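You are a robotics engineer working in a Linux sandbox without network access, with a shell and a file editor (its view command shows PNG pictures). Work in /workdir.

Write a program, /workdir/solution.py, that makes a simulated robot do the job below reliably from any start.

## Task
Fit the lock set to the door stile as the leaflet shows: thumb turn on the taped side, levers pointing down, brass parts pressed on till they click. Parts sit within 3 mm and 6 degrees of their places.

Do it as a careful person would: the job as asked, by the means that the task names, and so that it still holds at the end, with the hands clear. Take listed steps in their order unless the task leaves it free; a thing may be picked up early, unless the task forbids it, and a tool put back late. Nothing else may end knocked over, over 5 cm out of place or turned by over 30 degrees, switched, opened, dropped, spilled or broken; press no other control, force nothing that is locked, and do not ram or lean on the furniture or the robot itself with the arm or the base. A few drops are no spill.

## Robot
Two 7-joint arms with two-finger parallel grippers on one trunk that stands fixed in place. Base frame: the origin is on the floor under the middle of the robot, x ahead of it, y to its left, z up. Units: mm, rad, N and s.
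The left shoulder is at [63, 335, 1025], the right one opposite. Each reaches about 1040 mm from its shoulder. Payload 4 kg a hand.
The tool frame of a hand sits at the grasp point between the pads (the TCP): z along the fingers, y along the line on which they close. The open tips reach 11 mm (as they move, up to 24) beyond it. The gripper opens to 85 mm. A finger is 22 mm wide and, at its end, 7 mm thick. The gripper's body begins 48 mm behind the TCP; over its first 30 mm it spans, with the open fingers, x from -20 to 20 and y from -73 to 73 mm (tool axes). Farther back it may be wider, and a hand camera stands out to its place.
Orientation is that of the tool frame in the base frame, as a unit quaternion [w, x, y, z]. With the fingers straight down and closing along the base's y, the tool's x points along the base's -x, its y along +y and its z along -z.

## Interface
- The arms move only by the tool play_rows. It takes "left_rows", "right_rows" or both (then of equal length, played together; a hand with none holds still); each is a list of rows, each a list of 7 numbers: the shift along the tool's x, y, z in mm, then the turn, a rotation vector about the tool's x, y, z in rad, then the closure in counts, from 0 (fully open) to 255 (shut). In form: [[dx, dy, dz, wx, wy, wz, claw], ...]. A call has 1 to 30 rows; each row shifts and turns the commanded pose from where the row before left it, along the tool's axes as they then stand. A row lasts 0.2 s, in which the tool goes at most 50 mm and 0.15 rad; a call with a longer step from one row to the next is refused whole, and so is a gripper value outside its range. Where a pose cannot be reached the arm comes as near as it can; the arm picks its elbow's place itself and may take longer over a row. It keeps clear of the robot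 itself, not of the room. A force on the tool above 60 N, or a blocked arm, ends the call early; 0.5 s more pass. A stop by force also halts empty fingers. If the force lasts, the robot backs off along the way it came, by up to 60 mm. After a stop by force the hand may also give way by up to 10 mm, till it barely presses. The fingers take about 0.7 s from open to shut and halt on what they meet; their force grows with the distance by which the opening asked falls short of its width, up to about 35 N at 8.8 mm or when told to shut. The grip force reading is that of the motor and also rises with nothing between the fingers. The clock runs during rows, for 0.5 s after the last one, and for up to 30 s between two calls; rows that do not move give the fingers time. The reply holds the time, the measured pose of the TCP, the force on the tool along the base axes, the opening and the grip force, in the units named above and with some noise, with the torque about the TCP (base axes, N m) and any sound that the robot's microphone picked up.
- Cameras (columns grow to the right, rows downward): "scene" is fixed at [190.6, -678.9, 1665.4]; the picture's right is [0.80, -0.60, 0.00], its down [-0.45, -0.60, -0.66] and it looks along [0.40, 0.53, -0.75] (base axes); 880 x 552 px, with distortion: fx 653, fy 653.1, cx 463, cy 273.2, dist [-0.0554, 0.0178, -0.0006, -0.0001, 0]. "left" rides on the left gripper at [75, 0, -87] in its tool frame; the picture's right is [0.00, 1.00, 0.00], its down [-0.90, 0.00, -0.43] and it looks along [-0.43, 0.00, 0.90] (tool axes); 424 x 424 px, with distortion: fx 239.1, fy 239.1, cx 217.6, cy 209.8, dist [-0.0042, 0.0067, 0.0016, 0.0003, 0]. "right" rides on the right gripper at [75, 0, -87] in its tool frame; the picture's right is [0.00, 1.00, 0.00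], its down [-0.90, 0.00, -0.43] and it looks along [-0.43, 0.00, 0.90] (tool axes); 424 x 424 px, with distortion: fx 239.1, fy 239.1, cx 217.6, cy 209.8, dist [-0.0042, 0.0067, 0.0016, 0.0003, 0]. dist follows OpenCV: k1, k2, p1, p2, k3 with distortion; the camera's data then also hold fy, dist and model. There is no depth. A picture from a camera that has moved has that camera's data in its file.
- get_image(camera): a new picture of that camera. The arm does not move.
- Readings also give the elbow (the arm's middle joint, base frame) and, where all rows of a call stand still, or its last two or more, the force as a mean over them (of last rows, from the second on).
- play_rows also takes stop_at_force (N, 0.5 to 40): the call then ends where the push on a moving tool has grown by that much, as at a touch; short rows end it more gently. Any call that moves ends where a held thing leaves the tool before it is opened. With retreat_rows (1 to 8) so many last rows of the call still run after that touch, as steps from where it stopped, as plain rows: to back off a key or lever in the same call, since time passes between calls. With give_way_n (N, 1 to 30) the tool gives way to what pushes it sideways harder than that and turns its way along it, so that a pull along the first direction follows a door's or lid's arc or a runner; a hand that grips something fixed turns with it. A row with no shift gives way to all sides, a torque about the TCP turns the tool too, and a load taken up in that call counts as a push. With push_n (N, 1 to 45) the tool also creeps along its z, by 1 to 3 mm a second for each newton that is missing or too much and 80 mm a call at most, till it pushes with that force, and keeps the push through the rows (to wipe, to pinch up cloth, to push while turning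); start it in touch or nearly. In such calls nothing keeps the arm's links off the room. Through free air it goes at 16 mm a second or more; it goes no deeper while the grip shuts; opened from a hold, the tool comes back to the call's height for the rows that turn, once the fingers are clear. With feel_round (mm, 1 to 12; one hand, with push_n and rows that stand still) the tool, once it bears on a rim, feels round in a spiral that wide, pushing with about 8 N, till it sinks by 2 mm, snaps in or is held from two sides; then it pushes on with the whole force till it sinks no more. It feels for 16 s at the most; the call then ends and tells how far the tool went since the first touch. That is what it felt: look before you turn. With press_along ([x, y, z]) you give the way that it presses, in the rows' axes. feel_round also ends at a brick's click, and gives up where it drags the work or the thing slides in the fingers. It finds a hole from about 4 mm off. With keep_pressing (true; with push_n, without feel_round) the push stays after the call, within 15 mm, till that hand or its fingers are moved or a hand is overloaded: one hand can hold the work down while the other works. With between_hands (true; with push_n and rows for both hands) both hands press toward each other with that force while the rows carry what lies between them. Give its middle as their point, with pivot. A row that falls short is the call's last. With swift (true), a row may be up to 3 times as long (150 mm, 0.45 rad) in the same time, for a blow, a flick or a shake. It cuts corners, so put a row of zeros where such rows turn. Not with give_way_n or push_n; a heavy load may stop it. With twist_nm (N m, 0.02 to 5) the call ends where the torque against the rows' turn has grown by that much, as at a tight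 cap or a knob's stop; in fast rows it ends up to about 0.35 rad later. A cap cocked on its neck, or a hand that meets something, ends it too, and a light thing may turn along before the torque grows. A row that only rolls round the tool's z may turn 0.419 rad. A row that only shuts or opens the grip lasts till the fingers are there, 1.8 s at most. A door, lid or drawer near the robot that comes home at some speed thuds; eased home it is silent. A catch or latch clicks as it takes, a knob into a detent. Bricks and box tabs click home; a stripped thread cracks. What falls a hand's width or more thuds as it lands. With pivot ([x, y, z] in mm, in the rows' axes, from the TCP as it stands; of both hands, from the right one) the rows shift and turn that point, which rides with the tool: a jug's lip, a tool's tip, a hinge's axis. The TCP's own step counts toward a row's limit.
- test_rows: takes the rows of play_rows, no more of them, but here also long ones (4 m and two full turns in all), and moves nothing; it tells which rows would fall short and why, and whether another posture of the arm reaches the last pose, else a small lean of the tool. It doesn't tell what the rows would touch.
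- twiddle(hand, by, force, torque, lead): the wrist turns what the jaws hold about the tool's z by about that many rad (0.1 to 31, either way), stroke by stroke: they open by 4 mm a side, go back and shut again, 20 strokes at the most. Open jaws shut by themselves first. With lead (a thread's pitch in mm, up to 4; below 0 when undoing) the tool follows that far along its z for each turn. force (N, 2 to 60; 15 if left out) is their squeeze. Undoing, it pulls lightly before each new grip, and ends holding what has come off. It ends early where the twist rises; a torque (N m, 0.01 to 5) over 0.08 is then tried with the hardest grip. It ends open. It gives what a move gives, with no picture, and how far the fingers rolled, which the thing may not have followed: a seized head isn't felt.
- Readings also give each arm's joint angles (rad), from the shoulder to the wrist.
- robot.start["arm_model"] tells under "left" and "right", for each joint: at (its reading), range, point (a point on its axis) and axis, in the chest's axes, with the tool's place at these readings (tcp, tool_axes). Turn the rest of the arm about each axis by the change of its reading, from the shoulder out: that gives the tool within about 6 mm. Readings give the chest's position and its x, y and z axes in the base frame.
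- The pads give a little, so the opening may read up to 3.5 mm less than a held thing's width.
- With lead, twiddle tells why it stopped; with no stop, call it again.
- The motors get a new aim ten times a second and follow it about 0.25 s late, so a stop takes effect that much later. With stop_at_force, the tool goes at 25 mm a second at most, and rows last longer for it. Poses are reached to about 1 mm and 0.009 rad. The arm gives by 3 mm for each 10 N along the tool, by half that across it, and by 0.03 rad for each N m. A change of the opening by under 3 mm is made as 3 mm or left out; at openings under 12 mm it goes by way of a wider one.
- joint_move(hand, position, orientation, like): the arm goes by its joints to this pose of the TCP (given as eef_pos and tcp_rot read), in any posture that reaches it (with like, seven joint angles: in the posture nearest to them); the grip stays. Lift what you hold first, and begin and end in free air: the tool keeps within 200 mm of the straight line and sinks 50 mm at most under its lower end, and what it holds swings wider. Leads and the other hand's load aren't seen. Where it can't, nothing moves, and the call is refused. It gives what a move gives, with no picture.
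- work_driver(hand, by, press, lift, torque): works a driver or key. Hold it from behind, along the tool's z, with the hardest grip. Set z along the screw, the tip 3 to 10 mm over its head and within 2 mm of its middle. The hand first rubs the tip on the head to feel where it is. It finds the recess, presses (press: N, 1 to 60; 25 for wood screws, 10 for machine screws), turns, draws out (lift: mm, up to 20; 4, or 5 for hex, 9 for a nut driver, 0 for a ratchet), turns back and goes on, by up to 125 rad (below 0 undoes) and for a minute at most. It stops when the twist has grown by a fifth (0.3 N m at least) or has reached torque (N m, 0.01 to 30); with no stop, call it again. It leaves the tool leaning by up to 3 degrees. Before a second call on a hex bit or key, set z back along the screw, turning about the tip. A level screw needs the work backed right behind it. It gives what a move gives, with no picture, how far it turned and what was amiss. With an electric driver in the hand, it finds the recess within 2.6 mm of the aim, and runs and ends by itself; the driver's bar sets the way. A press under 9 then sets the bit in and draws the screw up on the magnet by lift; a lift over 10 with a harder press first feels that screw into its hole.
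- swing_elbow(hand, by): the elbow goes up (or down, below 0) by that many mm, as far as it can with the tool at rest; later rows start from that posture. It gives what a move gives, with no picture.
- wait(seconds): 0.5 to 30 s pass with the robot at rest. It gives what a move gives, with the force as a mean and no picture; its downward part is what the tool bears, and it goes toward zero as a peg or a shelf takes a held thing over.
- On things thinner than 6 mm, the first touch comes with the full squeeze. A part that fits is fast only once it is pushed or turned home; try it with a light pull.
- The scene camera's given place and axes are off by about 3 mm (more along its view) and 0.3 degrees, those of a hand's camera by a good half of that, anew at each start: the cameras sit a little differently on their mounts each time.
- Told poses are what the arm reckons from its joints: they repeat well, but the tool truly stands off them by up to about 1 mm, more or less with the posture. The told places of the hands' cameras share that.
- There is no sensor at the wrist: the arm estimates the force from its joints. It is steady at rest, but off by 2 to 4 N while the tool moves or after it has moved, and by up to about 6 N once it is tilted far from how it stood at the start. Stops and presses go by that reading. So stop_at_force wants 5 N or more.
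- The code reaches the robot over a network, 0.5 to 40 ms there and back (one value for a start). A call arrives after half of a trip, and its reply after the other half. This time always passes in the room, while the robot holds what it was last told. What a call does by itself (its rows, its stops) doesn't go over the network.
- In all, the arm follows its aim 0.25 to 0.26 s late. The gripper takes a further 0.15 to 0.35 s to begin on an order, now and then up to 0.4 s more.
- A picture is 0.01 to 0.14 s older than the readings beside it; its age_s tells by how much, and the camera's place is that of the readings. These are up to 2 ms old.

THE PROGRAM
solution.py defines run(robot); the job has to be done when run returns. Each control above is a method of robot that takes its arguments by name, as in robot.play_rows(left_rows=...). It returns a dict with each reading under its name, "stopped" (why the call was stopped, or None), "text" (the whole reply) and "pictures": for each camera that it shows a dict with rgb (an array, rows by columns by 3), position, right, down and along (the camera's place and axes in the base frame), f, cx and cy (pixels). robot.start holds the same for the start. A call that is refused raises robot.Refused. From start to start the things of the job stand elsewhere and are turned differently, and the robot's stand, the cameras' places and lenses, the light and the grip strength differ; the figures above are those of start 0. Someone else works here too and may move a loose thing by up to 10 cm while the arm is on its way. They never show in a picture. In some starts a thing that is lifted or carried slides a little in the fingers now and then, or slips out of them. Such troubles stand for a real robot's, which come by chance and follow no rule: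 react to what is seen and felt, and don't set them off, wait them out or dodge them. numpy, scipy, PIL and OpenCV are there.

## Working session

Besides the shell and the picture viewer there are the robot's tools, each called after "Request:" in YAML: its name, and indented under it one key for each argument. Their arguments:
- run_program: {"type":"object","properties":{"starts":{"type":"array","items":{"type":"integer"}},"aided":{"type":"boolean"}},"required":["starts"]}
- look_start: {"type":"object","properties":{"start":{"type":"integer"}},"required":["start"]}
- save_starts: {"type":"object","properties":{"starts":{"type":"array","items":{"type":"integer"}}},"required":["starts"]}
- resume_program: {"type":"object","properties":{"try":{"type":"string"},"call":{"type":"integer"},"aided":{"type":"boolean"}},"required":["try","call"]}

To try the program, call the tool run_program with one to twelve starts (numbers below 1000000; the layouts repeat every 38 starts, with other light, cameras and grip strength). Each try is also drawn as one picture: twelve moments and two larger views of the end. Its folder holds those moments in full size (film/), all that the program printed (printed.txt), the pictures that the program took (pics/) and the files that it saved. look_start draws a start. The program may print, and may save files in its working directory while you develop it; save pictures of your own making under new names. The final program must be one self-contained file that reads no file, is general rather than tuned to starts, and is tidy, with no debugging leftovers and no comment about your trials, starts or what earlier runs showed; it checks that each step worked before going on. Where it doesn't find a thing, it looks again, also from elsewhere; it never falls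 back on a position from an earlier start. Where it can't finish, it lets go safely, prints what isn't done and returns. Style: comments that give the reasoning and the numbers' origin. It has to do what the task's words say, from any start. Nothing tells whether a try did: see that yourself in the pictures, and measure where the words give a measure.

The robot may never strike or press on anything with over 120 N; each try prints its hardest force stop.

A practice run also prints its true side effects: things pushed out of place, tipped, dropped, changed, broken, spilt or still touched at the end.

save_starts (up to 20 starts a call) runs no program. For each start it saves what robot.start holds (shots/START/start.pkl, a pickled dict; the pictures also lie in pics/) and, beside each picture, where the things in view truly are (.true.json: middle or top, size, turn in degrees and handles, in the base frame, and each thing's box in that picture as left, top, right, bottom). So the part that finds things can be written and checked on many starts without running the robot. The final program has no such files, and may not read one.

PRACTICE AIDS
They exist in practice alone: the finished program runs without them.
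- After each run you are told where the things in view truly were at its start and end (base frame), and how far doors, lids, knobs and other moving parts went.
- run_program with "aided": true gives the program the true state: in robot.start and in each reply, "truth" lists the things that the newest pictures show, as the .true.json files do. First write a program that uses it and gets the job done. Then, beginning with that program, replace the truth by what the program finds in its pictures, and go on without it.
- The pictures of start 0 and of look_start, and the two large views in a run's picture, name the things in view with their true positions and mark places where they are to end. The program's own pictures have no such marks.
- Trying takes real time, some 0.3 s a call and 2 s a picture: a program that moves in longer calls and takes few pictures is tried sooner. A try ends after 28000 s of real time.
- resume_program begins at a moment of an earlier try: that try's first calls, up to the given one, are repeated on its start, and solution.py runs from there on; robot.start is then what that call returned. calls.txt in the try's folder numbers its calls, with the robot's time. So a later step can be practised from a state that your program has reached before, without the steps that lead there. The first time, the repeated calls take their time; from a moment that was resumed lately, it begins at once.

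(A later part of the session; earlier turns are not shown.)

```bash
cd /workdir; cat src/e_arm.py
```

```text
# ---------------------------------------------------------------------------
# Moving.  The robot doesn't keep clear of the room, so postures are chosen here.
# ---------------------------------------------------------------------------

# Link lengths and joint ranges (less a margin) from the robot's arm model.
UPPER_ARM, FOREARM, HAND_LENGTH = 420.8, 314.4, 309.5
JOINT_RANGE = np.array([2.95, 2.1, 2.95, 2.45, 2.95, 1.97, 2.95])
OPEN = 85.0
OPEN_BALLS = hand_balls(OPEN)
TOUCH = 6.0  # N; the force reading wanders by up to 4 N while the tool moves
SLIP = "left the tool"  # how the robot words a stop for a part that has slipped out


class Trouble(Exception):
    """Something didn't go as planned; the message says what."""


class Lost(Exception):
    """A part isn't seen at its place."""


def cheapest(options):
    """The least of tuples that begin with a cost, or None if none is finite."""
    return min((option for option in options if np.isfinite(option[0])), key=lambda option: option[0], default=None)


def eyes_round(point, distance, rises):
    """Places at a distance from a point: at each rise (degrees) a ring of them, about 25 degrees apart."""
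    return [(rise, point + distance * apply(roll @ turn(Y, -rise * DEG), X))
            for rise in rises for roll in rolls(max(1, 4 * round(4 * np.cos(rise * DEG) + 0.4)))]


def placed(T, balls):
    return np.column_stack([apply(T, balls[:, :3]), balls[:, 3]])


def between(balls, others):
    """The least gap from each set of balls (..., n, 4) to other balls (m, 4)."""
    gaps = (cdist(balls[..., :3].reshape(-1, 3), others[:, :3]) - others[:, 3]).min(1)
    return (gaps.reshape(balls.shape[:-1]) - balls[..., 3]).min(-1)


class Room:
    """What stands about, as each thing's boxes and rods."""

    def __init__(self):
        self.things = {}
        self.top = np.zeros(2), np.zeros(2)  # the middle and the half sizes of the bench's top

    def put(self, key, model, T):
        solids = [solid for solid in model if not isinstance(solid, Mark)]
        frames = [inv(T @ solid.frame @ pose((solid.low + solid.high) / 2))[:3] for solid in solids]
        self.things[key] = (np.array(frames), np.array([(solid.high - solid.low) / 2 for solid in solids]),
                            np.array([isinstance(solid, Rod) for solid in solids]))

    def remove(self, key):
        self.things.pop(key, None)

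    def gap(self, balls, skip=()):
        """The least gap from each set of balls (..., n, 4) to any thing but those in `skip`."""
        frames, halves, rods = map(np.concatenate, zip(*(self.things[key] for key in self.things if key not in skip)))
        local = balls[..., :3] @ frames[:, :, :3].reshape(-1, 3).T + frames[:, :, 3].ravel()
        local = np.abs(local.reshape(*balls.shape[:-1], -1, 3))
        local[..., rods, 0], local[..., rods, 1] = np.hypot(local[..., rods, 0], local[..., rods, 1]), 0
        out = local - halves
        gaps = np.linalg.norm(np.maximum(out, 0), axis=-1) + np.minimum(out.max(-1), 0)
        return (gaps.min(-1) - balls[..., 3]).min(-1)

    def overhang(self, points):
        """How far points lie beyond the bench's edge (below 0: within it)."""
        return (np.abs(points[..., :2] - self.top[0]) - self.top[1]).max(-1)

    def tightness(self, route, widths, part):
        """What it costs to have the hand at these poses and openings; inf where it would touch anything.

        Only the fingers may be at the part, and they may come close to other things too.
        """
        least = 10.0
        for T, width in itertools.product(route, widths):
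            least = min(least, self.gap(placed(T, palm_balls(width))))
            if least < 0 or self.gap(placed(T, finger_balls(width)), skip=[part]) < 0:
                return np.inf
        return 0.3 * (10 - least)


def roll_pitch_roll(R):
    """Both ways to write rotations as turns about z, y and z."""
    angles = np.column_stack([np.arctan2(R[:, 1, 2], R[:, 0, 2]), np.arccos(np.clip(R[:, 2, 2], -1, 1)),
                              np.arctan2(R[:, 2, 1], -R[:, 2, 0])])
    return angles, (angles * (1, -1, 1) + (0, np.pi, 0)) % (2 * np.pi) - np.pi


class Arm:
    def __init__(self, rig, name):
        self.rig, self.name = rig, name
        self.side = 1 if name == "left" else -1
        self.model, self.chest = rig.reading["arm_model"][name], np.array(rig.reading["chest position"])
        self.shoulder = self.chest + (60, self.side * 330, 0)
        # The two arms are mirror images: their roll joints count the opposite way.
        self.signs = np.array([-1, 1, 1, 1, 1, 1, 1]) if name == "left" else np.array([1, 1, -1, 1, -1, 1, -1])
        self.aimed = self.at  # rows add to the commanded pose, which isn't reported
        self.haven = self.at  # the pose in free air from which the hand last went in among things
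        self.trail = [self.joints]  # the postures that it has swung through
        self.refused = []  # and those to which the robot wouldn't go
        self.idle_force = np.zeros(3)
        self.claw = 0
        self.load = np.zeros((0, 4))  # balls round what the hand holds, in the tool frame
        self.told_mount = self.mount = None
        # High on the arm's own side, where it is out of the way.
        self.parking = pose((380, self.side * 390, 1150)) @ turn(Z, 0.5 * self.side) @ aim((0, 0, 0), -Z, -X)

    @property
    def other(self):
        return self.rig.arm(-self.side)

    @property
    def at(self):
        w, x, y, z = self.rig.reading[self.name + "_tcp_rot"]
        return pose(self.rig.reading[self.name + "_eef_pos"], Rotation.from_quat([x, y, z, w]).as_matrix())

    @property
    def joints(self):
        return np.array(self.rig.reading[self.name + "_joint angles"])

    @property
    def width(self):
        return float(np.clip(self.rig.reading[self.name + "_gripper_width"], 0, OPEN))

    @property
    def force(self):
        return np.array(self.rig.reading[self.name + "_ft_force"])

    def holds(self, width):
        """The pads give a little, so the opening may read up to 3.5 mm less than a held thing's width."""
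        return max(width - 3.8, width / 2) < self.width < width + 1.6

    # -- kinematics --

    def chain(self, joints):
        """For rows of joint angles: a point on each joint's axis, the axes, and the tool's pose."""
        turned = np.atleast_2d(joints) - self.model["at"]
        ways = unit(self.model["axis"])
        turns = Rotation.from_rotvec((turned[..., None] * ways).reshape(-1, 3)).as_matrix().reshape(-1, 7, 3, 3)
        R, t = np.tile(np.eye(3), (len(turned), 1, 1)), np.tile(self.chest, (len(turned), 1))
        points, axes = [], []
        for joint, point in enumerate(np.array(self.model["point"])):
            points.append(R @ point + t)
            axes.append(R @ ways[joint])
            R = R @ turns[:, joint]
            t = points[-1] - R @ point
        tool = np.tile(np.eye(4), (len(turned), 1, 1))
        tool[:, :3, :3], tool[:, :3, 3] = R @ np.transpose(self.model["tool_axes"]), R @ self.model["tcp"] + t
        return np.stack(points, 1), np.stack(axes, 1), tool

    def follow(self, joints, T):
        """From each row of joint angles, the nearest that reaches T, and whether it does."""
        for _ in range(6):
            points, axes, tool = self.chain(joints)
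            # Turns are weighed by 200 mm, so that they count about as much as shifts.
            twist = Rotation.from_matrix(T[:3, :3] @ tool[:, :3, :3].transpose(0, 2, 1)).as_rotvec()
            miss = np.hstack([T[:3, 3] - tool[:, :3, 3], 200 * twist])
            reached = np.linalg.norm(miss, axis=1) < 1
            if reached.all():
                break
            J = np.dstack([np.cross(axes, tool[:, None, :3, 3] - points), 200 * axes])
            pull = np.linalg.solve(J.transpose(0, 2, 1) @ J + 25 * np.eye(6), miss[..., None])
            joints = joints + np.clip((J @ pull)[..., 0], -0.4, 0.4)
        # A straight elbow or wrist is singular, and the robot won't swing through it.
        return joints, reached & np.all(np.abs(joints) < JOINT_RANGE, axis=1) & (joints[:, 3] > 0.3) & (joints[:, 5] > 0.2)

    def postures(self, T):
        """Joint angles that reach T, for elbow places from inboard over upright to level outboard.

        They are solved for an ideal shoulder, elbow and wrist, then refined on the arm's model.
        """
        span = apply(T, (0, 0, -HAND_LENGTH)) - self.shoulder
        length = np.linalg.norm(span)
        if not 260 < length < UPPER_ARM + FOREARM - 4:
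            return np.zeros((0, 7))
        way, along = span / length, (UPPER_ARM ** 2 - FOREARM ** 2 + length ** 2) / (2 * length)
        up = unit(Z - way * way[2])
        swing = np.arange(-40, 91, 20)[:, None] * DEG
        elbow = along * way + np.sqrt(UPPER_ARM ** 2 - along ** 2) * (
            np.cos(swing) * up + np.sin(swing) * self.side * np.cross(up, way))
        upper, fore = unit(elbow), unit(span - elbow)
        hinge, bend = unit(np.cross(upper, fore)), np.arccos((upper * fore).sum(1))
        forward, backward = roll_pitch_roll(np.stack([np.cross(hinge, upper), hinge, upper], -1))
        shoulder = np.where(np.abs(forward[:, :1]) < 2.2, forward, backward)  # so that it faces the bench
        wrist = roll_pitch_roll(np.stack([np.cross(hinge, fore), hinge, fore], 1) @ (T[:3, :3] * (-1, -1, 1)))[0]
        found, good = self.follow(np.column_stack([shoulder, bend, wrist]) * self.signs, T)
        return found[good]

    def body(self, joints, carried):
        """Balls round the arm, and the `carried` ones (tool frame), for each row of joint angles."""
        points, _, tool = self.chain(joints)
        shoulder, elbow, wrist = points[:, 1:2], points[:, 3:4], points[:, 5:6]
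        share = np.array([0.4, 0.6, 0.8, 1.0])[:, None]
        centres = [shoulder + share * (elbow - shoulder), elbow + share * (wrist - elbow),
                   tool[:, None, :3, 3] + carried[:, :3] @ tool[:, :3, :3].transpose(0, 2, 1)]
        radii = np.r_[55, 55, 62, 72, 50, 50, 52, 62, carried[:, 3]]
        return np.dstack([np.concatenate(centres, 1), np.tile(radii, (len(tool), 1))])

    # -- orders --

    def play(self, rows, **options):
        """Play rows of six numbers; returns whether a touch that was asked for ended them."""
        for first in range(0, len(rows), 30):
            part = [[float(v) for v in row] + [self.claw] for row in rows[first:first + 30]]
            stopped = self.rig.order(self, "play_rows", **{self.name + "_rows": part}, **options)
            if stopped and not options and SLIP not in stopped:
                raise Trouble(f"the {self.name} arm was {stopped}")
            if stopped or "push_n" in options:
                self.aimed = self.at
                return True
            for row in part:
                self.aimed = self.aimed @ shift(*row[:3]) @ turn(row[3:6])
        return False

    def glide(self, T, step=25.0, **options):
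        """Go straight to T, by at most `step` mm and a like angle per row."""
        length, angle = gap(self.aimed, T)
        n = int(np.ceil(max(length / step, angle / (0.004 * step), 1)))
        poses = [blend(self.aimed, T, i / n) for i in range(n + 1)]
        moves = [inv(a) @ b for a, b in zip(poses, poses[1:])]
        return self.play([np.r_[move[:3, 3], rotvec(move)] for move in moves], **options)

    def creep(self, T, force=TOUCH):
        """Go slowly to T; returns whether the hand touched something on the way."""
        return self.glide(T, step=4.0, stop_at_force=force)

    def rest(self, rows=2):
        """Stand still; the force reading is then a mean."""
        self.play(np.zeros((rows, 6)))

    def settle(self, T, tolerance=0.3):
        """Get the TCP to T; joint friction leaves it up to 1 mm off, differently at each nudge."""
        self.glide(T, step=15)
        for _ in range(8):
            error = inv(self.at) @ T
            if np.linalg.norm(error[:3, 3]) < tolerance and np.linalg.norm(rotvec(error)) < 0.004:
                return
            self.play([np.r_[0.8 * np.clip(error[:3, 3], -5, 5), 0.8 * np.clip(rotvec(error), -0.05, 0.05)], np.zeros(6)])
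            self.aimed = T
        if gap(self.at, T)[0] > 2:
            raise Trouble(f"the {self.name} arm falls short of {np.round(T[:3, 3])}")

    def tare(self):
        """Note what the force reading shows in free air: up to 6 N, by the posture."""
        self.rest(3)
        self.idle_force = self.force

    def push(self, way, force):
        """Push along `way` (base axes) up to a force, and ease off; the arm gives about 1 mm for 2 N."""
        self.glide(pose((force / 2 + 5) * way) @ self.aimed, step=2, stop_at_force=force)

    def rub(self, way, force, circling=0.0, **options):
        """Keep a light push along `way`, at rest or going twice round; the robot goes by its raw reading."""
        along, share = way @ self.at[:3, :3], np.linspace(0, 1, 29 if circling else 5)[:, None]
        across = aim((0, 0, 0), along, Y)[:3, :2].T
        path = circling * np.sqrt(np.abs(np.sin(np.pi * share))) * np.sin(4 * np.pi * share + (0, np.pi / 2)) @ across
        self.play(np.pad(np.diff(path, axis=0), ((0, 0), (0, 3))), press_along=along.tolist(),
                  push_n=float(np.clip(force - self.idle_force @ way, 5, 45)), **options)

    def open_to(self, width):
        """0 shuts the fingers with their full force."""
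        claw = int(np.clip(round(255 * (1 - width / OPEN)), 0, 255))
        if claw != self.claw:
            self.claw = claw
            self.rest(1)

    def withdraw(self):
        """Go back into free air by the way the hand came; tips that leave a pressed part may pass for a slip."""
        for _ in range(3):
            if gap(self.aimed, self.haven)[0] > 3:
                self.glide(self.haven, step=12)

    def swing(self, T, joints, splits=3):
        """Go straight in joint space, in halves where the swing is wide; False if the robot refuses."""
        path = self.chain(np.linspace(self.joints, joints, 9))[2]
        stray = path[:, :3, 3] - np.linspace(path[0, :3, 3], path[-1, :3, 3], 9)
        sink = min(path[0, 2, 3], path[-1, 2, 3]) - path[:, 2, 3].min()
        if not splits or (np.linalg.norm(stray, axis=1).max() < 150 and sink < 30):
            x, y, z, w = Rotation.from_matrix(T[:3, :3]).as_quat().tolist()
            try:
                stopped = self.rig.order(self, "joint_move", hand=self.name, position=T[:3, 3].tolist(),
                                         orientation=[w, x, y, z], like=joints.tolist())
            except self.rig.robot.Refused:
                self.refused.append(joints)
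                if splits < 2:
                    return False
            else:
                if stopped:
                    raise Trouble(f"the {self.name} arm was {stopped}")
                self.aimed = self.haven = T
                self.trail.append(self.joints)
                return True
        return self.swing(path[4], (self.joints + joints) / 2, splits - 1) and self.swing(T, joints, splits - 1)

    # -- planning --

    def carried(self):
        return np.vstack([hand_balls(self.width), self.load])

    def surround(self, parked=False):
        """Balls round the other arm, as it is or as it will be parked, and round the robot's two columns.

        One more fills the space behind and between the shoulders, where the robot won't take an elbow.
        """
        columns = np.array([[*(arm.shoulder - z * Z), 60] for arm in self.rig.arms for z in (0, 100, 200)])
        behind = [*(self.chest + (-140, 0, 300)), 85]
        return np.vstack([columns, behind, self.other.parked if parked else self.other.body(self.other.joints, self.other.carried())[0]])

    def parked(self):
        postures = self.postures(self.parking)
        return self.body(postures[np.abs(postures[:, 2]).argmin()], OPEN_BALLS)[0]

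    def room(self, joints, carried, surround):
        """The least gap to the room and to the robot itself, per row of joint angles."""
        balls = self.body(joints, carried)
        return np.minimum(self.rig.room.gap(balls), between(balls[:, 1:], surround) - 10)

    def awkwardness(self, joints, route, surround):
        """What it costs to go along the poses in straight moves from each posture (inf: it can't).

        A joint near its end, a nearly straight wrist or elbow, things near the arm and past refusals all count.
        """
        cost = 0.5 * sum((np.linalg.norm(joints - refused, axis=1) < 0.6 for refused in self.refused), np.zeros(len(joints)))
        for T in route if len(joints) else ():
            joints, good = self.follow(joints, T)
            room = self.room(joints, WRIST_BALLS, surround)
            strain = np.column_stack([np.abs(joints) - (JOINT_RANGE - 0.35), 0.45 - joints[:, 5], 0.55 - joints[:, 3]])
            here = 20 * (np.maximum(strain, 0) ** 2).sum(1) + np.maximum(70 - room, 0) / 25
            cost = np.maximum(cost, np.where(good & (room > 15), here, np.inf))
        return cost

    def strain(self, route):
        """The cost of a route from the present posture."""
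        return self.awkwardness(self.joints[None], route, self.surround())[0]

    def across(self, T):
        """What it costs to reach over to the other arm's side."""
        return max(-self.side * T[1, 3] - 100, 0) / 300

    def effort(self, route):
        """The cost of a route in the best posture, with the other arm parked."""
        surround = self.surround(parked=True)
        cost = self.awkwardness(self.postures(route[0]), route, surround).min(initial=np.inf) + self.across(route[0])
        cost += max(80 - between(placed(route[0], OPEN_BALLS), surround), 0) / 10
        return cost + 3 * max(cost - 2.5, 0) ** 2  # near the limit a small correction may be out of reach

    def is_clear(self, path, surround):
        """Whether rows of joint angles keep 30 mm off everything, or what their ends do if that is less."""
        carried = self.carried()
        tcp, ends = self.chain(path)[2][:, :3, 3], self.room(path[[0, -1]], carried, surround)
        need = np.min([ends[i] - 3 + 0.1 * np.linalg.norm(tcp - tcp[i], axis=1) for i in (0, -1)], axis=0)
        need = np.minimum(need, 30)
        if tcp[:, 0].min() < 150:  # nothing is known of what stands beside and behind the robot
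            return False
        return all(np.all(self.room(path[::every], carried, surround) >= need[::every]) for every in (6, 1))

    def stops(self, ends, surround):
        """Postures in free air to go by: those it came by, above or behind the `ends`, and strewn between."""
        chance = self.rig.chance

        def raised(joints, angle):  # a raised shoulder lifts the hand
            return joints - np.sign(joints[:, 1:2]) * angle * np.eye(7)[1]

        stops = self.trail[-6:] + [raised(ends, angle) for angle in (0.15, 0.3, 0.5)]
        for end, far in itertools.product(ends[:2, None], (60, 110, 160, 220)):
            T = self.chain(end)[2][0]
            for moved in (shift(z=far) @ T, T @ shift(z=-far), shift(*chance.normal(size=2) * 70, far) @ T):
                joints, good = self.follow(end, moved)
                stops.append(joints[good])
        strewn = ends[0] + chance.uniform(0, 1, (200, 1)) * (chance.choice(ends[1:], 200) - ends[0])
        strewn += chance.normal(size=(200, 7)) * chance.uniform(0.1, 0.7, (200, 1))
        stops = np.vstack([*stops, raised(strewn, chance.uniform(0, 0.4, (200, 1)))])
        stops = stops[np.all(np.abs(stops) < JOINT_RANGE, axis=1) & (stops[:, 3] > 0.3) & (stops[:, 5] > 0.2)]
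        return stops[self.room(stops, self.carried(), surround) > 35][:100]

    def hazard(self, path):
        """What it adds to the length of a path that a slipping part would fall far, or off the bench."""
        tcp = self.chain(path)[2][:, :3, 3]
        share = np.maximum(tcp[:, 2] - 950, 0) / 150 + 4.0 * (self.rig.room.overhang(tcp) > -40)
        return np.linalg.norm(path[-1] - path[0]) * share.mean() if len(self.load) else 0.0

    def courses(self, goals, costs, surround):
        """Clear courses to the goal postures, the shortest first; legs are checked only as they come up."""
        nodes = np.vstack([self.joints, goals])
        nodes = np.vstack([nodes, self.stops(nodes, surround)])
        lengths, checked = cdist(nodes, nodes) + 0.3, set()
        for tries in range(1000):
            far, before = dijkstra(lengths, indices=0, return_predecessors=True)
            course = [1 + np.argmin(far[1:1 + len(goals)] + 3 * costs)]
            if np.isinf(far[course[0]]):
                return
            while course[0]:
                course.insert(0, before[course[0]])
            legs = list(zip(course, course[1:]))
            if checked.issuperset(legs):
                yield nodes[course[1:]]
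                lengths[legs[-1]] = np.inf
            for a, b in set(legs) - checked:
                path = np.linspace(nodes[a], nodes[b], 3 + int(np.abs(nodes[b] - nodes[a]).max() / 0.05))
                checked |= {(a, b), (b, a)}
                lengths[a, b] += self.hazard(path) * (tries < 500) if self.is_clear(path, surround) else np.inf
                lengths[b, a] = lengths[a, b]

    def travel(self, T, then=(), ask=True):
        """Go to T through free air, in a posture that suits the straight moves to the poses `then`.

        If the way is barred, an idle other arm is asked to leave.
        """
        self.withdraw()
        route, surround = [T, *then], self.surround()
        goals = self.postures(T)
        costs = self.awkwardness(goals, route, surround)
        if not np.isfinite(costs).any():
            raise Trouble(f"the {self.name} arm can't reach {np.round(T[:3, 3])}")
        length, angle = gap(self.at, T)
        if length < 120 and angle < 0.4:
            path = [self.joints]
            for share in np.linspace(0.2, 1, 5):
                path.append(self.follow(path[-1][None], blend(self.at, T, share))[0][0])
            if self.awkwardness(path[-1][None], route, surround)[0] < costs.min() + 0.4 and self.is_clear(np.array(path), surround):
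                self.haven = T
                self.glide(T)
                return
        best = np.argsort(costs + 0.15 * np.abs(goals - self.joints).sum(1))[:min(4, np.isfinite(costs).sum())]
        for attempt in range(4):
            # After a refusal another course is tried, from wherever the arm has got to.
            for *stops, goal in itertools.islice(self.courses(goals[best], costs[best], surround), attempt, attempt + 1):
                if all(self.swing(self.chain(stop)[2][0], stop) for stop in stops) and self.swing(T, goal):
                    return
        if not ask or self.other.claw == 255 or self.other.is_parked:
            raise Trouble(f"the {self.name} arm finds no clear way to {np.round(T[:3, 3])}")
        self.other.travel(self.other.parking, ask=False)
        self.travel(T, then)

    def make_way(self, route):
        """Send the other arm away if it hinders this one on a route."""
        surround = self.surround()
        if (min(between(placed(T, self.carried()), surround) for T in route) < 30
                or self.awkwardness(self.postures(route[0]), route, surround).min(initial=np.inf) > 1.5):
            self.other.park()

    @property
    def is_parked(self):
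        return gap(self.aimed, self.parking)[0] < 3

    def park(self):
        if not self.is_parked:
            self.travel(self.parking)

    # -- the hand's camera --

    def calibrate(self, picture):
        """Find where the camera really sits from a picture of the open fingers."""
        self.told_mount = inv(self.at) @ View(picture).frame
        views = [View(picture, MOUNT)]
        T = scan(OPEN_HAND, np.eye(4), views, spread(4, 4, 7, step=0.5))
        self.mount = inv(fit(OPEN_HAND, T, views, (1.5, 1.5, 2, 0.15, 0.15, 0.15), reach=2.5)[0]) @ MOUNT

    def view(self, picture):
        tool = View(picture).frame @ inv(self.told_mount)
        return View(picture, tool @ self.mount, [(hand_shape(self.width), tool)])

    def look(self):
        """Pictures are a little older than their poses, so the hand comes to rest first."""
        self.rest()
        return self.view(self.rig.picture(self.name))

    def face(self, point, eyes, avoid=np.zeros((0, 4))):
        """Aim the camera at a point from the best of some eyes (cost, place) that the arm comfortably gets to."""
        self.withdraw()
        self.open_to(OPEN)
        surround, options = np.vstack([self.surround(), avoid]), []
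        for cost, eye in sorted(eyes, key=lambda item: item[0]):
            if cheapest(options) and cheapest(options)[0] < cost + 0.7:
                break
            for roll in rolls(8):
                # Tipped by 9 degrees, since the fingers fill the bottom of the picture.
                T = aim(eye, point - eye, Y) @ roll @ turn(X, -9 * DEG) @ inv(self.mount)
                room = min(self.rig.room.gap(placed(T, OPEN_BALLS)), between(placed(T, OPEN_BALLS), surround))
                if room > 35:
                    goals = self.postures(T)
                    costs = self.awkwardness(goals, [T], surround) + 0.1 * np.abs(goals - self.joints).sum(1)
                    options.append((cost + costs.min(initial=np.inf) + self.across(T) + max(70 - room, 0) / 40, T))
        if not cheapest(options):
            raise Trouble(f"the {self.name} arm can't look at {np.round(point)}")
        self.travel(cheapest(options)[1])


class Rig:
    """The robot with its newest readings."""

    def __init__(self, robot):
        self.robot, self.reading = robot, robot.start
        self.arms = Arm(self, "left"), Arm(self, "right")
        self.room = Room()
        self.heard, self.sounds = [], []
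        self.chance = np.random.default_rng(0)

    def arm(self, side):
        return self.arms[0 if side > 0 else 1]

    def order(self, arm, control, **arguments):
        """Returns why the move was stopped, or None."""
        self.reading = getattr(self.robot, control)(**arguments)
        heard = re.findall(r"[a-z]+", str(self.reading.get("heard") or ""))
        self.heard += heard
        self.sounds += heard
        stopped = self.reading["stopped"]
        if stopped:
            arm.aimed = arm.at
            if control == "joint_move":
                arm.haven = arm.at
            if SLIP in stopped and len(arm.load):
                raise Trouble("it slipped out of the fingers")
        return stopped

    def picture(self, camera):
        return self.robot.get_image(camera=camera)["pictures"][camera]
```

```bash
cd /workdir; cat src/g_parts.py; cat src/i_plan.py | sed -n 1,200p
```

```text
# ---------------------------------------------------------------------------
# The parts: how they lie, how they are held and how they go in.
# Each goes in along the -z of its own frame.
# ---------------------------------------------------------------------------

def fingertips(at, down, axes, width):
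    """The pose with these axes at which the fingers, going `down`, reach as far as `at`.

    A leaning finger leads with a corner, so `at` moves toward that: 8 of 11 mm at 30 degrees.
    """
    slope = axes[:, 0] @ down
    aside = 8 * np.clip(slope / 0.5, -1, 1)
    tip = at - down * (11 - abs(aside)) * abs(slope) - aside * axes[:, 0]
    return pose(tip, axes) @ shift(z=-tip_reach(width))


class Grip:
    """The tool's pose T in a part's frame; a `final` grip can put the part in its place.

    `reach` is its pose at the part on the bench; it differs if the part swings square in the fingers.
    """

    def __init__(self, T, width, cost, final, reach=None):
        self.T, self.width, self.cost, self.final = T, width, cost, final
        self.reach = T if reach is None else reach


def pinches(at, down, across, width, leans=(0, 12, -12, 23, -23, 34, -34, 45, -45), cost=0.0, final=False):
    """Grips that close along `across` and lean about it, with the camera on either side.

    Upright is best; else the camera sees more from the upper side of the leaning hand.
    """
    grips = []
    for lean, flip in itertools.product(leans, (1, -1)):
        axes = (aim((0, 0, 0), down, flip * np.cross(across, down)) @ turn(Y, flip * lean * DEG))[:3, :3]
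        extra = 0.012 * abs(lean) + 0.5 * (abs(lean) > 40) + 0.2 * (flip * lean < 0)
        grips.append(Grip(fingertips(np.array(at, float), down, axes, width), width, cost + extra, final))
    return grips


class Kind:
    """
    lies, falls: how it is laid out, and how else it may come to lie once it has fallen
    turns: the turns that leave it the same
    entry: how far from its place it is held before it goes in, about 5 mm short of any touch
    short: how far from its place the fingers have to let go
    button: where its outer side is pressed, and at what opening
    clicks: whether it snaps on
    peek: how far aside it is first held, where it would hide the stile from the hand's camera
    least: the lowest score at which a sighting counts
    """

    def __init__(self, name, model, lies, falls=(), grips=(), turns=(np.eye(4),), entry=0.0, short=0.0,
                 button=None, clicks=True, peek=0.0, least=0.45):
        self.name, self.model, self.lies, self.falls, self.grips, self.turns = name, model, lies, list(falls), grips, turns
        self.entry, self.short, self.button, self.clicks, self.peek, self.least = entry, short, button, clicks, peek, least
        self.balls = np.column_stack([spaced(edge_points(model), 40), np.full(40, 3.0)])
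        self.mouth = entry - 5 + self.balls[:, 2].min()  # how far from its place its front first touches


class Part:
    def __init__(self, kind):
        self.kind = kind
        self.at = self.lie = None  # its pose and how it lies, while it is on the bench
        self.arm = self.grip = self.held = None  # `held` is its pose in the tool frame
        self.place = None  # its pose in the stile's frame, once it is in
        self.last = None  # where it was last known to be
        self.disturbed = self.clicked = self.done = False
        self.pressed = False  # whether it has been pushed all the way, with nothing heard to come loose since
        self.misses = 0  # tries to pass it on or put it in since it was gripped, or to push it home since
        self.failures = []  # the arms and grips with which taking it up went wrong
        self.doubted = False  # whether the fingers last shut on nothing, so that it may lie lower than it seemed

    @property
    def spot(self):
        return self.at @ inv(self.lie.T)

    def off(self, place):
        """Where the hand has it, in the frame of its place."""
        return (inv(place) @ self.arm.at @ self.held)[:3, 3]

    def brought(self, place, height):
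        """The hand's aim that brings it to a height over its place, by what the arm is measured to lack."""
        return pose((height - self.off(place)[2]) * place[:3, 2]) @ self.arm.aimed


RAIL_TOP = 20.0
UPSIDE_DOWN = turn(X, np.pi)


def spindle_kind(name, model, half, thickness, short):
    """Held at its outer end by a hand that leans outward; between the rails the fingers go deep."""
    lying = [aim((0, 0, z + thickness / 2), X, Z) for z in (RAIL_TOP, 0)]
    return Kind(name, model, [Lie(model, lying[0], 2, stand=RAIL_TOP, wood=0.9)], [Lie(model, lying[1], 2, askew=5.0)],
                pinches((-8, 0, half - 2), -X, -Y, thickness, (30, 45), final=True)
                + pinches((1 - thickness / 2, 0, half - 7), -X, -Y, thickness, (20, 30), 0.6, final=True),
                [roll @ flip for roll in rolls(4) for flip in (np.eye(4), UPSIDE_DOWN)],
                entry=HALF_THICK + BOSS_HEIGHT + half + 5, short=short, button=((0, 0, half), 0), clicks=False, least=0.55)


def tipped(model, radius, rim_height, top_radius, top_height, roll=0.0):
    """A disc with a knob that lies on its side, on the disc's front edge and the knob's end."""
    slant = np.arctan2(radius - top_radius, top_height - rim_height)
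    T = turn(Y, np.pi / 2 + slant) @ shift(-radius, 0, -rim_height) @ turn(Z, roll)
    return Lie(model, T, askew=3.0)


def rim_pinches(radius, across):
    """Grips on the rim of a disc that lies face down or on its side."""
    return (pinches((0, 0, 8), Z, across, 2 * radius, (0, 15, -15))
            + [grip for side in (1, -1) for grip in pinches(6 * side * np.cross(across, Z) + 4 * Z, side * np.cross(across, Z), across, 2 * radius)])


def lever_pinches(down):
    """Grips on a lever that lies flat: on its handle, also a little askew as that is round, or on its neck."""
    grips = pinches(NECK * Z - 60 * X + 7.5 * down, down, Z, 18.8) + pinches(20 * Z + 7.5 * down, down, X, 18.8, cost=1.0)
    for askew in (turn(X, a * DEG) for a in (14, -14)):
        grips += pinches(NECK * Z - 70 * X + 3 * apply(askew, down), apply(askew, down), askew[:3, 2], 18.8, cost=1.5)
    return grips


def blade_pinches():
    """Grips on the thumb turn's blade.  In a tight corner the hand comes 20 degrees askew; the
    blade then rises by 4 mm as it tips square."""
    grips = pinches((0, 0, 21), -Z, Y, 7.6, final=True)
    return grips + [Grip(grip.T, grip.width, grip.cost + 2.5, True, shift(z=32) @ turn(X, a * DEG) @ shift(z=-28) @ grip.T)
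                    for grip in grips for a in (20, -20)]


def flat_lock_pinches(down):
    """Grips on a lock that lies on its side: on the ends of its bolt or latch, or on a tip of its forend."""
    return (pinches((38.8, 0, 12.5) + 9 * down, down, X, 32, [0], 2.0)
            + pinches((-38.5, 0, 12.5) + 9 * down, down, X, 22, [0], 2.0)
            + [grip for x in (79, -79) for grip in pinches((x, 0, -1.5) + 9 * down, down, Z, 3, (0, 12, -12), 2.5)])


def make_kinds():
    lever_flat = [shift(z=9.4) @ aim((0, 0, 0), side * Y, X) @ shift(45, 0, -29) for side in (1, -1)]
    lever_propped = shift(45, 0, 3.7) @ turn(Y, -23 * DEG)  # on the socket's rim and the handle's end
    # On its side the lock rests on the forend and the case's bottom edge, 3.6 degrees off level.
    lock_flat = [shift(0, -side * 30, 12) @ turn(X, side * 86.4 * DEG) for side in (1, -1)]
    kinds = [
        Kind("lock", LOCK, [Lie(LOCK, shift(z=89), 2, (0, 180), stand=40, wood=0.45)],
             [Lie(LOCK, shift(z=81), 2, (0, 180))] + [Lie(LOCK + HUBS, T, askew=6.0) for T in lock_flat],
             pinches((37, 0, 1.5), -Z, Y, 9.6, (15, -15, 25, -25, 35, -35, 45, -45), final=True)
             + flat_lock_pinches(Y) + flat_lock_pinches(-Y),
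             entry=90, button=((0, 0, 0), 0), clicks=False, peek=60, least=0.25),
        spindle_kind("long spindle", LONG_SPINDLE, 54, 8, short=5),
        spindle_kind("short spindle", SHORT_SPINDLE, 38, 6, short=14),
        Kind("faceplate", FACEPLATE, [Lie(FACEPLATE, shift(z=RAIL_TOP + 3), 2, (0, 180), stand=RAIL_TOP, wood=0.55)],
             [Lie(FACEPLATE, shift(z=3), 2, (0, 180))],
             pinches((42, 0, -6), -Z, Y, 24, (0, 15, -15, 25, -25), final=True)
             + pinches((0, 0, -6), -Z, Y, 24, (0, 15, -15, 25, -25), 0.4, final=True)
             + pinches((0, 0, -2.5), -Z, Y, 24, (0, 10, -10), 1.0, final=True),
             entry=25, short=8, button=((-5, 0, 0), 0), least=0.5),
        Kind("indicator", INDICATOR, [Lie(INDICATOR, np.eye(4), 0)],
             [Lie(INDICATOR, shift(z=21) @ UPSIDE_DOWN, 0), tipped(INDICATOR, 20.1, 9.2, 11.8, 20.6)],
             pinches((0, 0, 10.4), -Z, Y, 24.2, final=True) + rim_pinches(20.1, Y), rolls(24),
             entry=20, button=((0, 0, 21), 0), least=0.35),
        Kind("thumb turn", THUMB_TURN, [Lie(THUMB_TURN, np.eye(4), 0, range(0, 180, 30))],
             [tipped(THUMB_TURN, 20.1, 9.2, 3.8, 36.3, np.pi / 2), tipped(THUMB_TURN, 20.1, 9.2, 14.7, 36.3)],
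             blade_pinches() + rim_pinches(20.1, X) + rim_pinches(20.1, Y)
             + [grip for roll in rolls(12)[:6] for grip in pinches((0, 0, 1.8), -Z, roll[:3, 0], 40.2)], rolls(2),
             entry=20, button=((0, 0, 36.3), 0), least=0.35),
        Kind("rose", ROSE, [Lie(ROSE, np.eye(4), 0)], [Lie(ROSE, shift(z=10) @ UPSIDE_DOWN, 0)],
             pinches((0, 0, 1.8), -Z, Y, 50.2, final=True) + pinches((0, 0, 8.2), Z, Y, 50.2), rolls(24),
             entry=37, button=((0, 0, 10), 20)),
        # A lever is taken up by its handle and passed to the other hand, which holds it along the neck.
        Kind("lever", LEVER, [Lie(LEVER, T) for T in lever_flat], [Lie(LEVER, lever_propped, askew=6.0)],
             pinches((-3, 0, 21), -Z, Y, 18.8, (0, 15, -15), final=True)
             + [grip for side in (1, -1) for grip in lever_pinches(side * Y)],
             entry=28, button=((-7, 0, 57), 0), least=0.3),
        Kind("rest", REST, [Lie(REST, np.eye(4), 2)], least=0.25)]
    return {kind.name: kind for kind in kinds}


# ---------------------------------------------------------------------------
# Choosing arms and grips.  Costs are about 0 for an easy pose and 1 for a strained one.
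# ---------------------------------------------------------------------------

HOVER, NEAR = 120.0, 45.0  # how far back along the fingers the hand stops to look at a part
STAND_OFF = 55.0  # how far before its entry a part is first held, with the boss still in view
LEEWAY = 12.0  # how much wider than a part the fingers open
UPRIGHT = -np.cos(50 * DEG)  # a hand goes down to the bench at 50 degrees off upright at most
HAND_OVER, RELAY = 5.0, 15.0  # what it costs to pass a part on in the air, or by way of the bench


def approach(T, *distances):
    return [T @ shift(z=-distance) for distance in distances]


def camera_below(T):
    """A camera above the hand sees the stile's top and stays clear of the bench."""
    return 0.3 * (1 - T[2, 0])


def works_on(arm, frame):
    """Each arm keeps to its own face of the stile; the top is open to both."""
    return arm.side * frame[1, 2] > -0.5


class Planner:
    """The ways to bring one part to one place."""

    def __init__(self, bench, part, place):
        self.bench, self.room, self.arms = bench, bench.room, bench.rig.arms
        self.part, self.kind, self.place = part, part.kind, place
        self.finals, self.meetings = {}, {}
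        for arm, grip in itertools.product(self.arms, self.kind.grips):
            way = grip.final and self.way_in(arm, grip)
            if way:
                self.finals[arm, grip] = way[0] + grip.cost
        if not self.finals:
            raise Trouble("no hand can get at its place")

    def cost(self, arm, route, grip):
        tightness = self.room.tightness(route[::-1], (grip.width + LEEWAY, grip.width), self.part)
        return tightness + arm.effort(route) if np.isfinite(tightness) else np.inf

    def way_down(self, arm, T, grip):
        """The cost of going down to a pose on the bench."""
        return self.cost(arm, approach(T, HOVER, 80, NEAR, 20, 0), grip) if T[2, 2] < UPRIGHT else np.inf

    def way_in(self, arm, grip):
        """Cost and pose (stile's frame) of the best among the part's like poses at its place."""
        options = []
        for goal in (self.place @ like for like in self.kind.turns):
            heights = self.kind.entry + STAND_OFF, self.kind.entry, self.kind.short
            route = [self.bench.stile @ goal @ shift(z=z) @ grip.T for z in heights]
            route[0] = shift(y=arm.side * self.kind.peek) @ route[0]
            if works_on(arm, goal):
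                options.append((self.cost(arm, route, grip) + camera_below(route[0]), goal))
        return cheapest(options)

    def meeting(self, giver, hold):
        """Cost, the giver's pose, the part's like turn and the taker's grip for a hand-over."""
        if (giver, hold) not in self.meetings:
            # Over the bench and beside the stile, so that a part that slips falls on nothing.
            x, y = self.bench.stile[:2, 3]
            middle = (max(x - 120, 430), y - np.copysign(max(abs(y), 110), y), 1060)
            options = []
            for (taker, grip), like in itertools.product(sorted(self.finals, key=self.finals.get), self.kind.turns):
                if taker is giver or len(options) >= 60:
                    continue
                T = inv(hold.T) @ like @ grip.T
                if min(between(placed(pose_, hand_balls(grip.width + LEEWAY)), hand_balls(width))
                       for pose_ in approach(T, 0, 25, 50) for width in (hold.width, hold.width + LEEWAY)) < 2:
                    continue
                # Each hand comes from its own side, and together they point down or ahead.
                common = Z + T[:3, 2] + 1e-3 * X
                both = aim((0, 0, 0), common, Z - T[:3, 2])
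                for pitch, yaw in itertools.product((0, 30, 60, -30), (0, 25, -25)):
                    tool = (pose(middle) @ turn(Z, yaw * DEG) @ turn(Y, -pitch * DEG)
                            @ aim((0, 0, 0), -Z, -giver.side * Y) @ inv(both))
                    cost = giver.effort(approach(tool, 0, 70))
                    if np.isfinite(cost):
                        cost += taker.effort(approach(tool @ T, 80, 0)) + 0.003 * (abs(pitch) + abs(yaw))
                    if np.isfinite(cost):
                        options.append((cost + self.finals[taker, grip], tool, like, grip))
            self.meetings[giver, hold] = cheapest(options)
        return self.meetings[giver, hold]

    def pick(self, at):
        """Cost, arm, grip and tool pose with which to take the part up where it lies `at`."""
        def least(arm, grip):
            onward = self.finals.get((arm, grip), HAND_OVER + min(self.finals.values()))
            return grip.cost + self.part.failures.count((arm, grip)) + onward

        options = [(np.inf,)]
        for arm, grip in sorted(itertools.product(self.arms, self.kind.grips), key=lambda pair: least(*pair)):
            if least(arm, grip) > min(option[0] for option in options) - 0.1:
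                break
            way = cheapest((self.way_down(arm, T, grip), T) for T in (at @ like @ grip.reach for like in self.kind.turns))
            if way:
                cost = way[0] + least(arm, grip)
                if (arm, grip) not in self.finals:
                    cost += self.meeting(arm, grip)[0] if self.meeting(arm, grip) else RELAY - HAND_OVER
                options.append((cost, arm, grip, way[1]))
        return cheapest(options)

    def way_out(self, arm):
        """Poses by which a part that has just been gripped is lifted, and then one in free air.

        It goes straight up by 45 mm, as the lock stands 32 mm deep in its holder, but first aside
        where a fitted part overhangs it.
        """
        def route(aside):
            return [shift(z=3) @ arm.aimed, shift(*aside, 3) @ arm.aimed, shift(*aside, 45) @ arm.aimed, shift(*aside) @ arm.haven]

        def crowding(aside):
            """How much nearer to things it comes than it is now."""
            poses = [blend(a, b, share) for a, b in itertools.pairwise([arm.aimed] + route(aside)) for share in np.linspace(0, 1, 10)]
            gaps = self.room.gap(np.array([placed(T, arm.carried()) for T in poses]), skip=["bench"])
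            return np.maximum(min(gaps[0] - 2, 2) - gaps, 0).sum()

        def cost(aside):
            return crowding(aside) + (arm.strain(route(aside)) + np.linalg.norm(aside) / 30 if aside.any() else 0)

        asides = [far * roll[:2, 0] for far in (30, 60, 90) for roll in rolls(12)] if crowding(np.zeros(2)) else []
        return route(min([np.zeros(2)] + asides, key=cost))

    def resting_places(self, arm, grip):
        """Lies, spots and tool poses in which the arm could put the part down, the easiest first."""
        for lie in self.kind.lies + self.kind.falls:
            hold = min((lie.T @ like @ grip.T for like in self.kind.turns), key=lambda T: T[2, 2])
            # Fingers that reach past the part meet the bench first, and it falls the last few mm.
            hold[2, 3] += max(4.5 - placed(hold, finger_balls(grip.width))[:, 2].min(), 0)
            for spots in self.bench.free_spots(self.part, lie) if hold[2, 2] < UPRIGHT and not lie.stand else ():
                costs = [self.way_down(arm, spot @ hold, grip) for spot in spots]
                yield from [(lie, spots[i], spots[i] @ hold) for i in np.argsort(costs)[:3] if costs[i] < 2]

    def relay(self, arm, grip):
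        """A resting place, if possible one from which the part can be brought straight to its place."""
        places = list(itertools.islice(self.resting_places(arm, grip), 15))
        if not places:
            raise Trouble("there is no room to put it down")
        return next((place for place in places if (self.pick(place[1] @ place[0].T) or [np.inf])[0] < RELAY), places[0])


def touch_pose(bench, part, frame):
    """The arm and the tool's pose (stile's frame) for the finger tips on the button of a part at `frame`."""
    point, width = part.kind.button
    options = []
    for grip, roll in itertools.product(pinches((0, 0, 0), -Z, Y, width, (0, 15, -15, 30, -30)), rolls(4)[:2]):
        T = frame @ pose(point) @ roll @ grip.T
        route = [bench.stile @ frame @ shift(z=z) @ inv(frame) @ T for z in (80, 0)]
        # Tips that lie flat on the part are the surest, so leaning counts threefold.
        cost = (bench.room.tightness(route[1:], [width], part) + bench.room.tightness(route[:1], [OPEN], part)
                + 3 * grip.cost + camera_below(route[0]))
        options += [(cost + arm.effort(route) + 0.2 * gap(arm.at, route[0])[1] + 0.5 * (gap(arm.at, route[0])[0] > 200), arm, T)
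                    for arm in bench.rig.arms if works_on(arm, frame) and np.isfinite(cost)]
    if not cheapest(options):
        raise Trouble(f"no hand can press on the {part.kind.name}")
    return cheapest(options)[1:]
```

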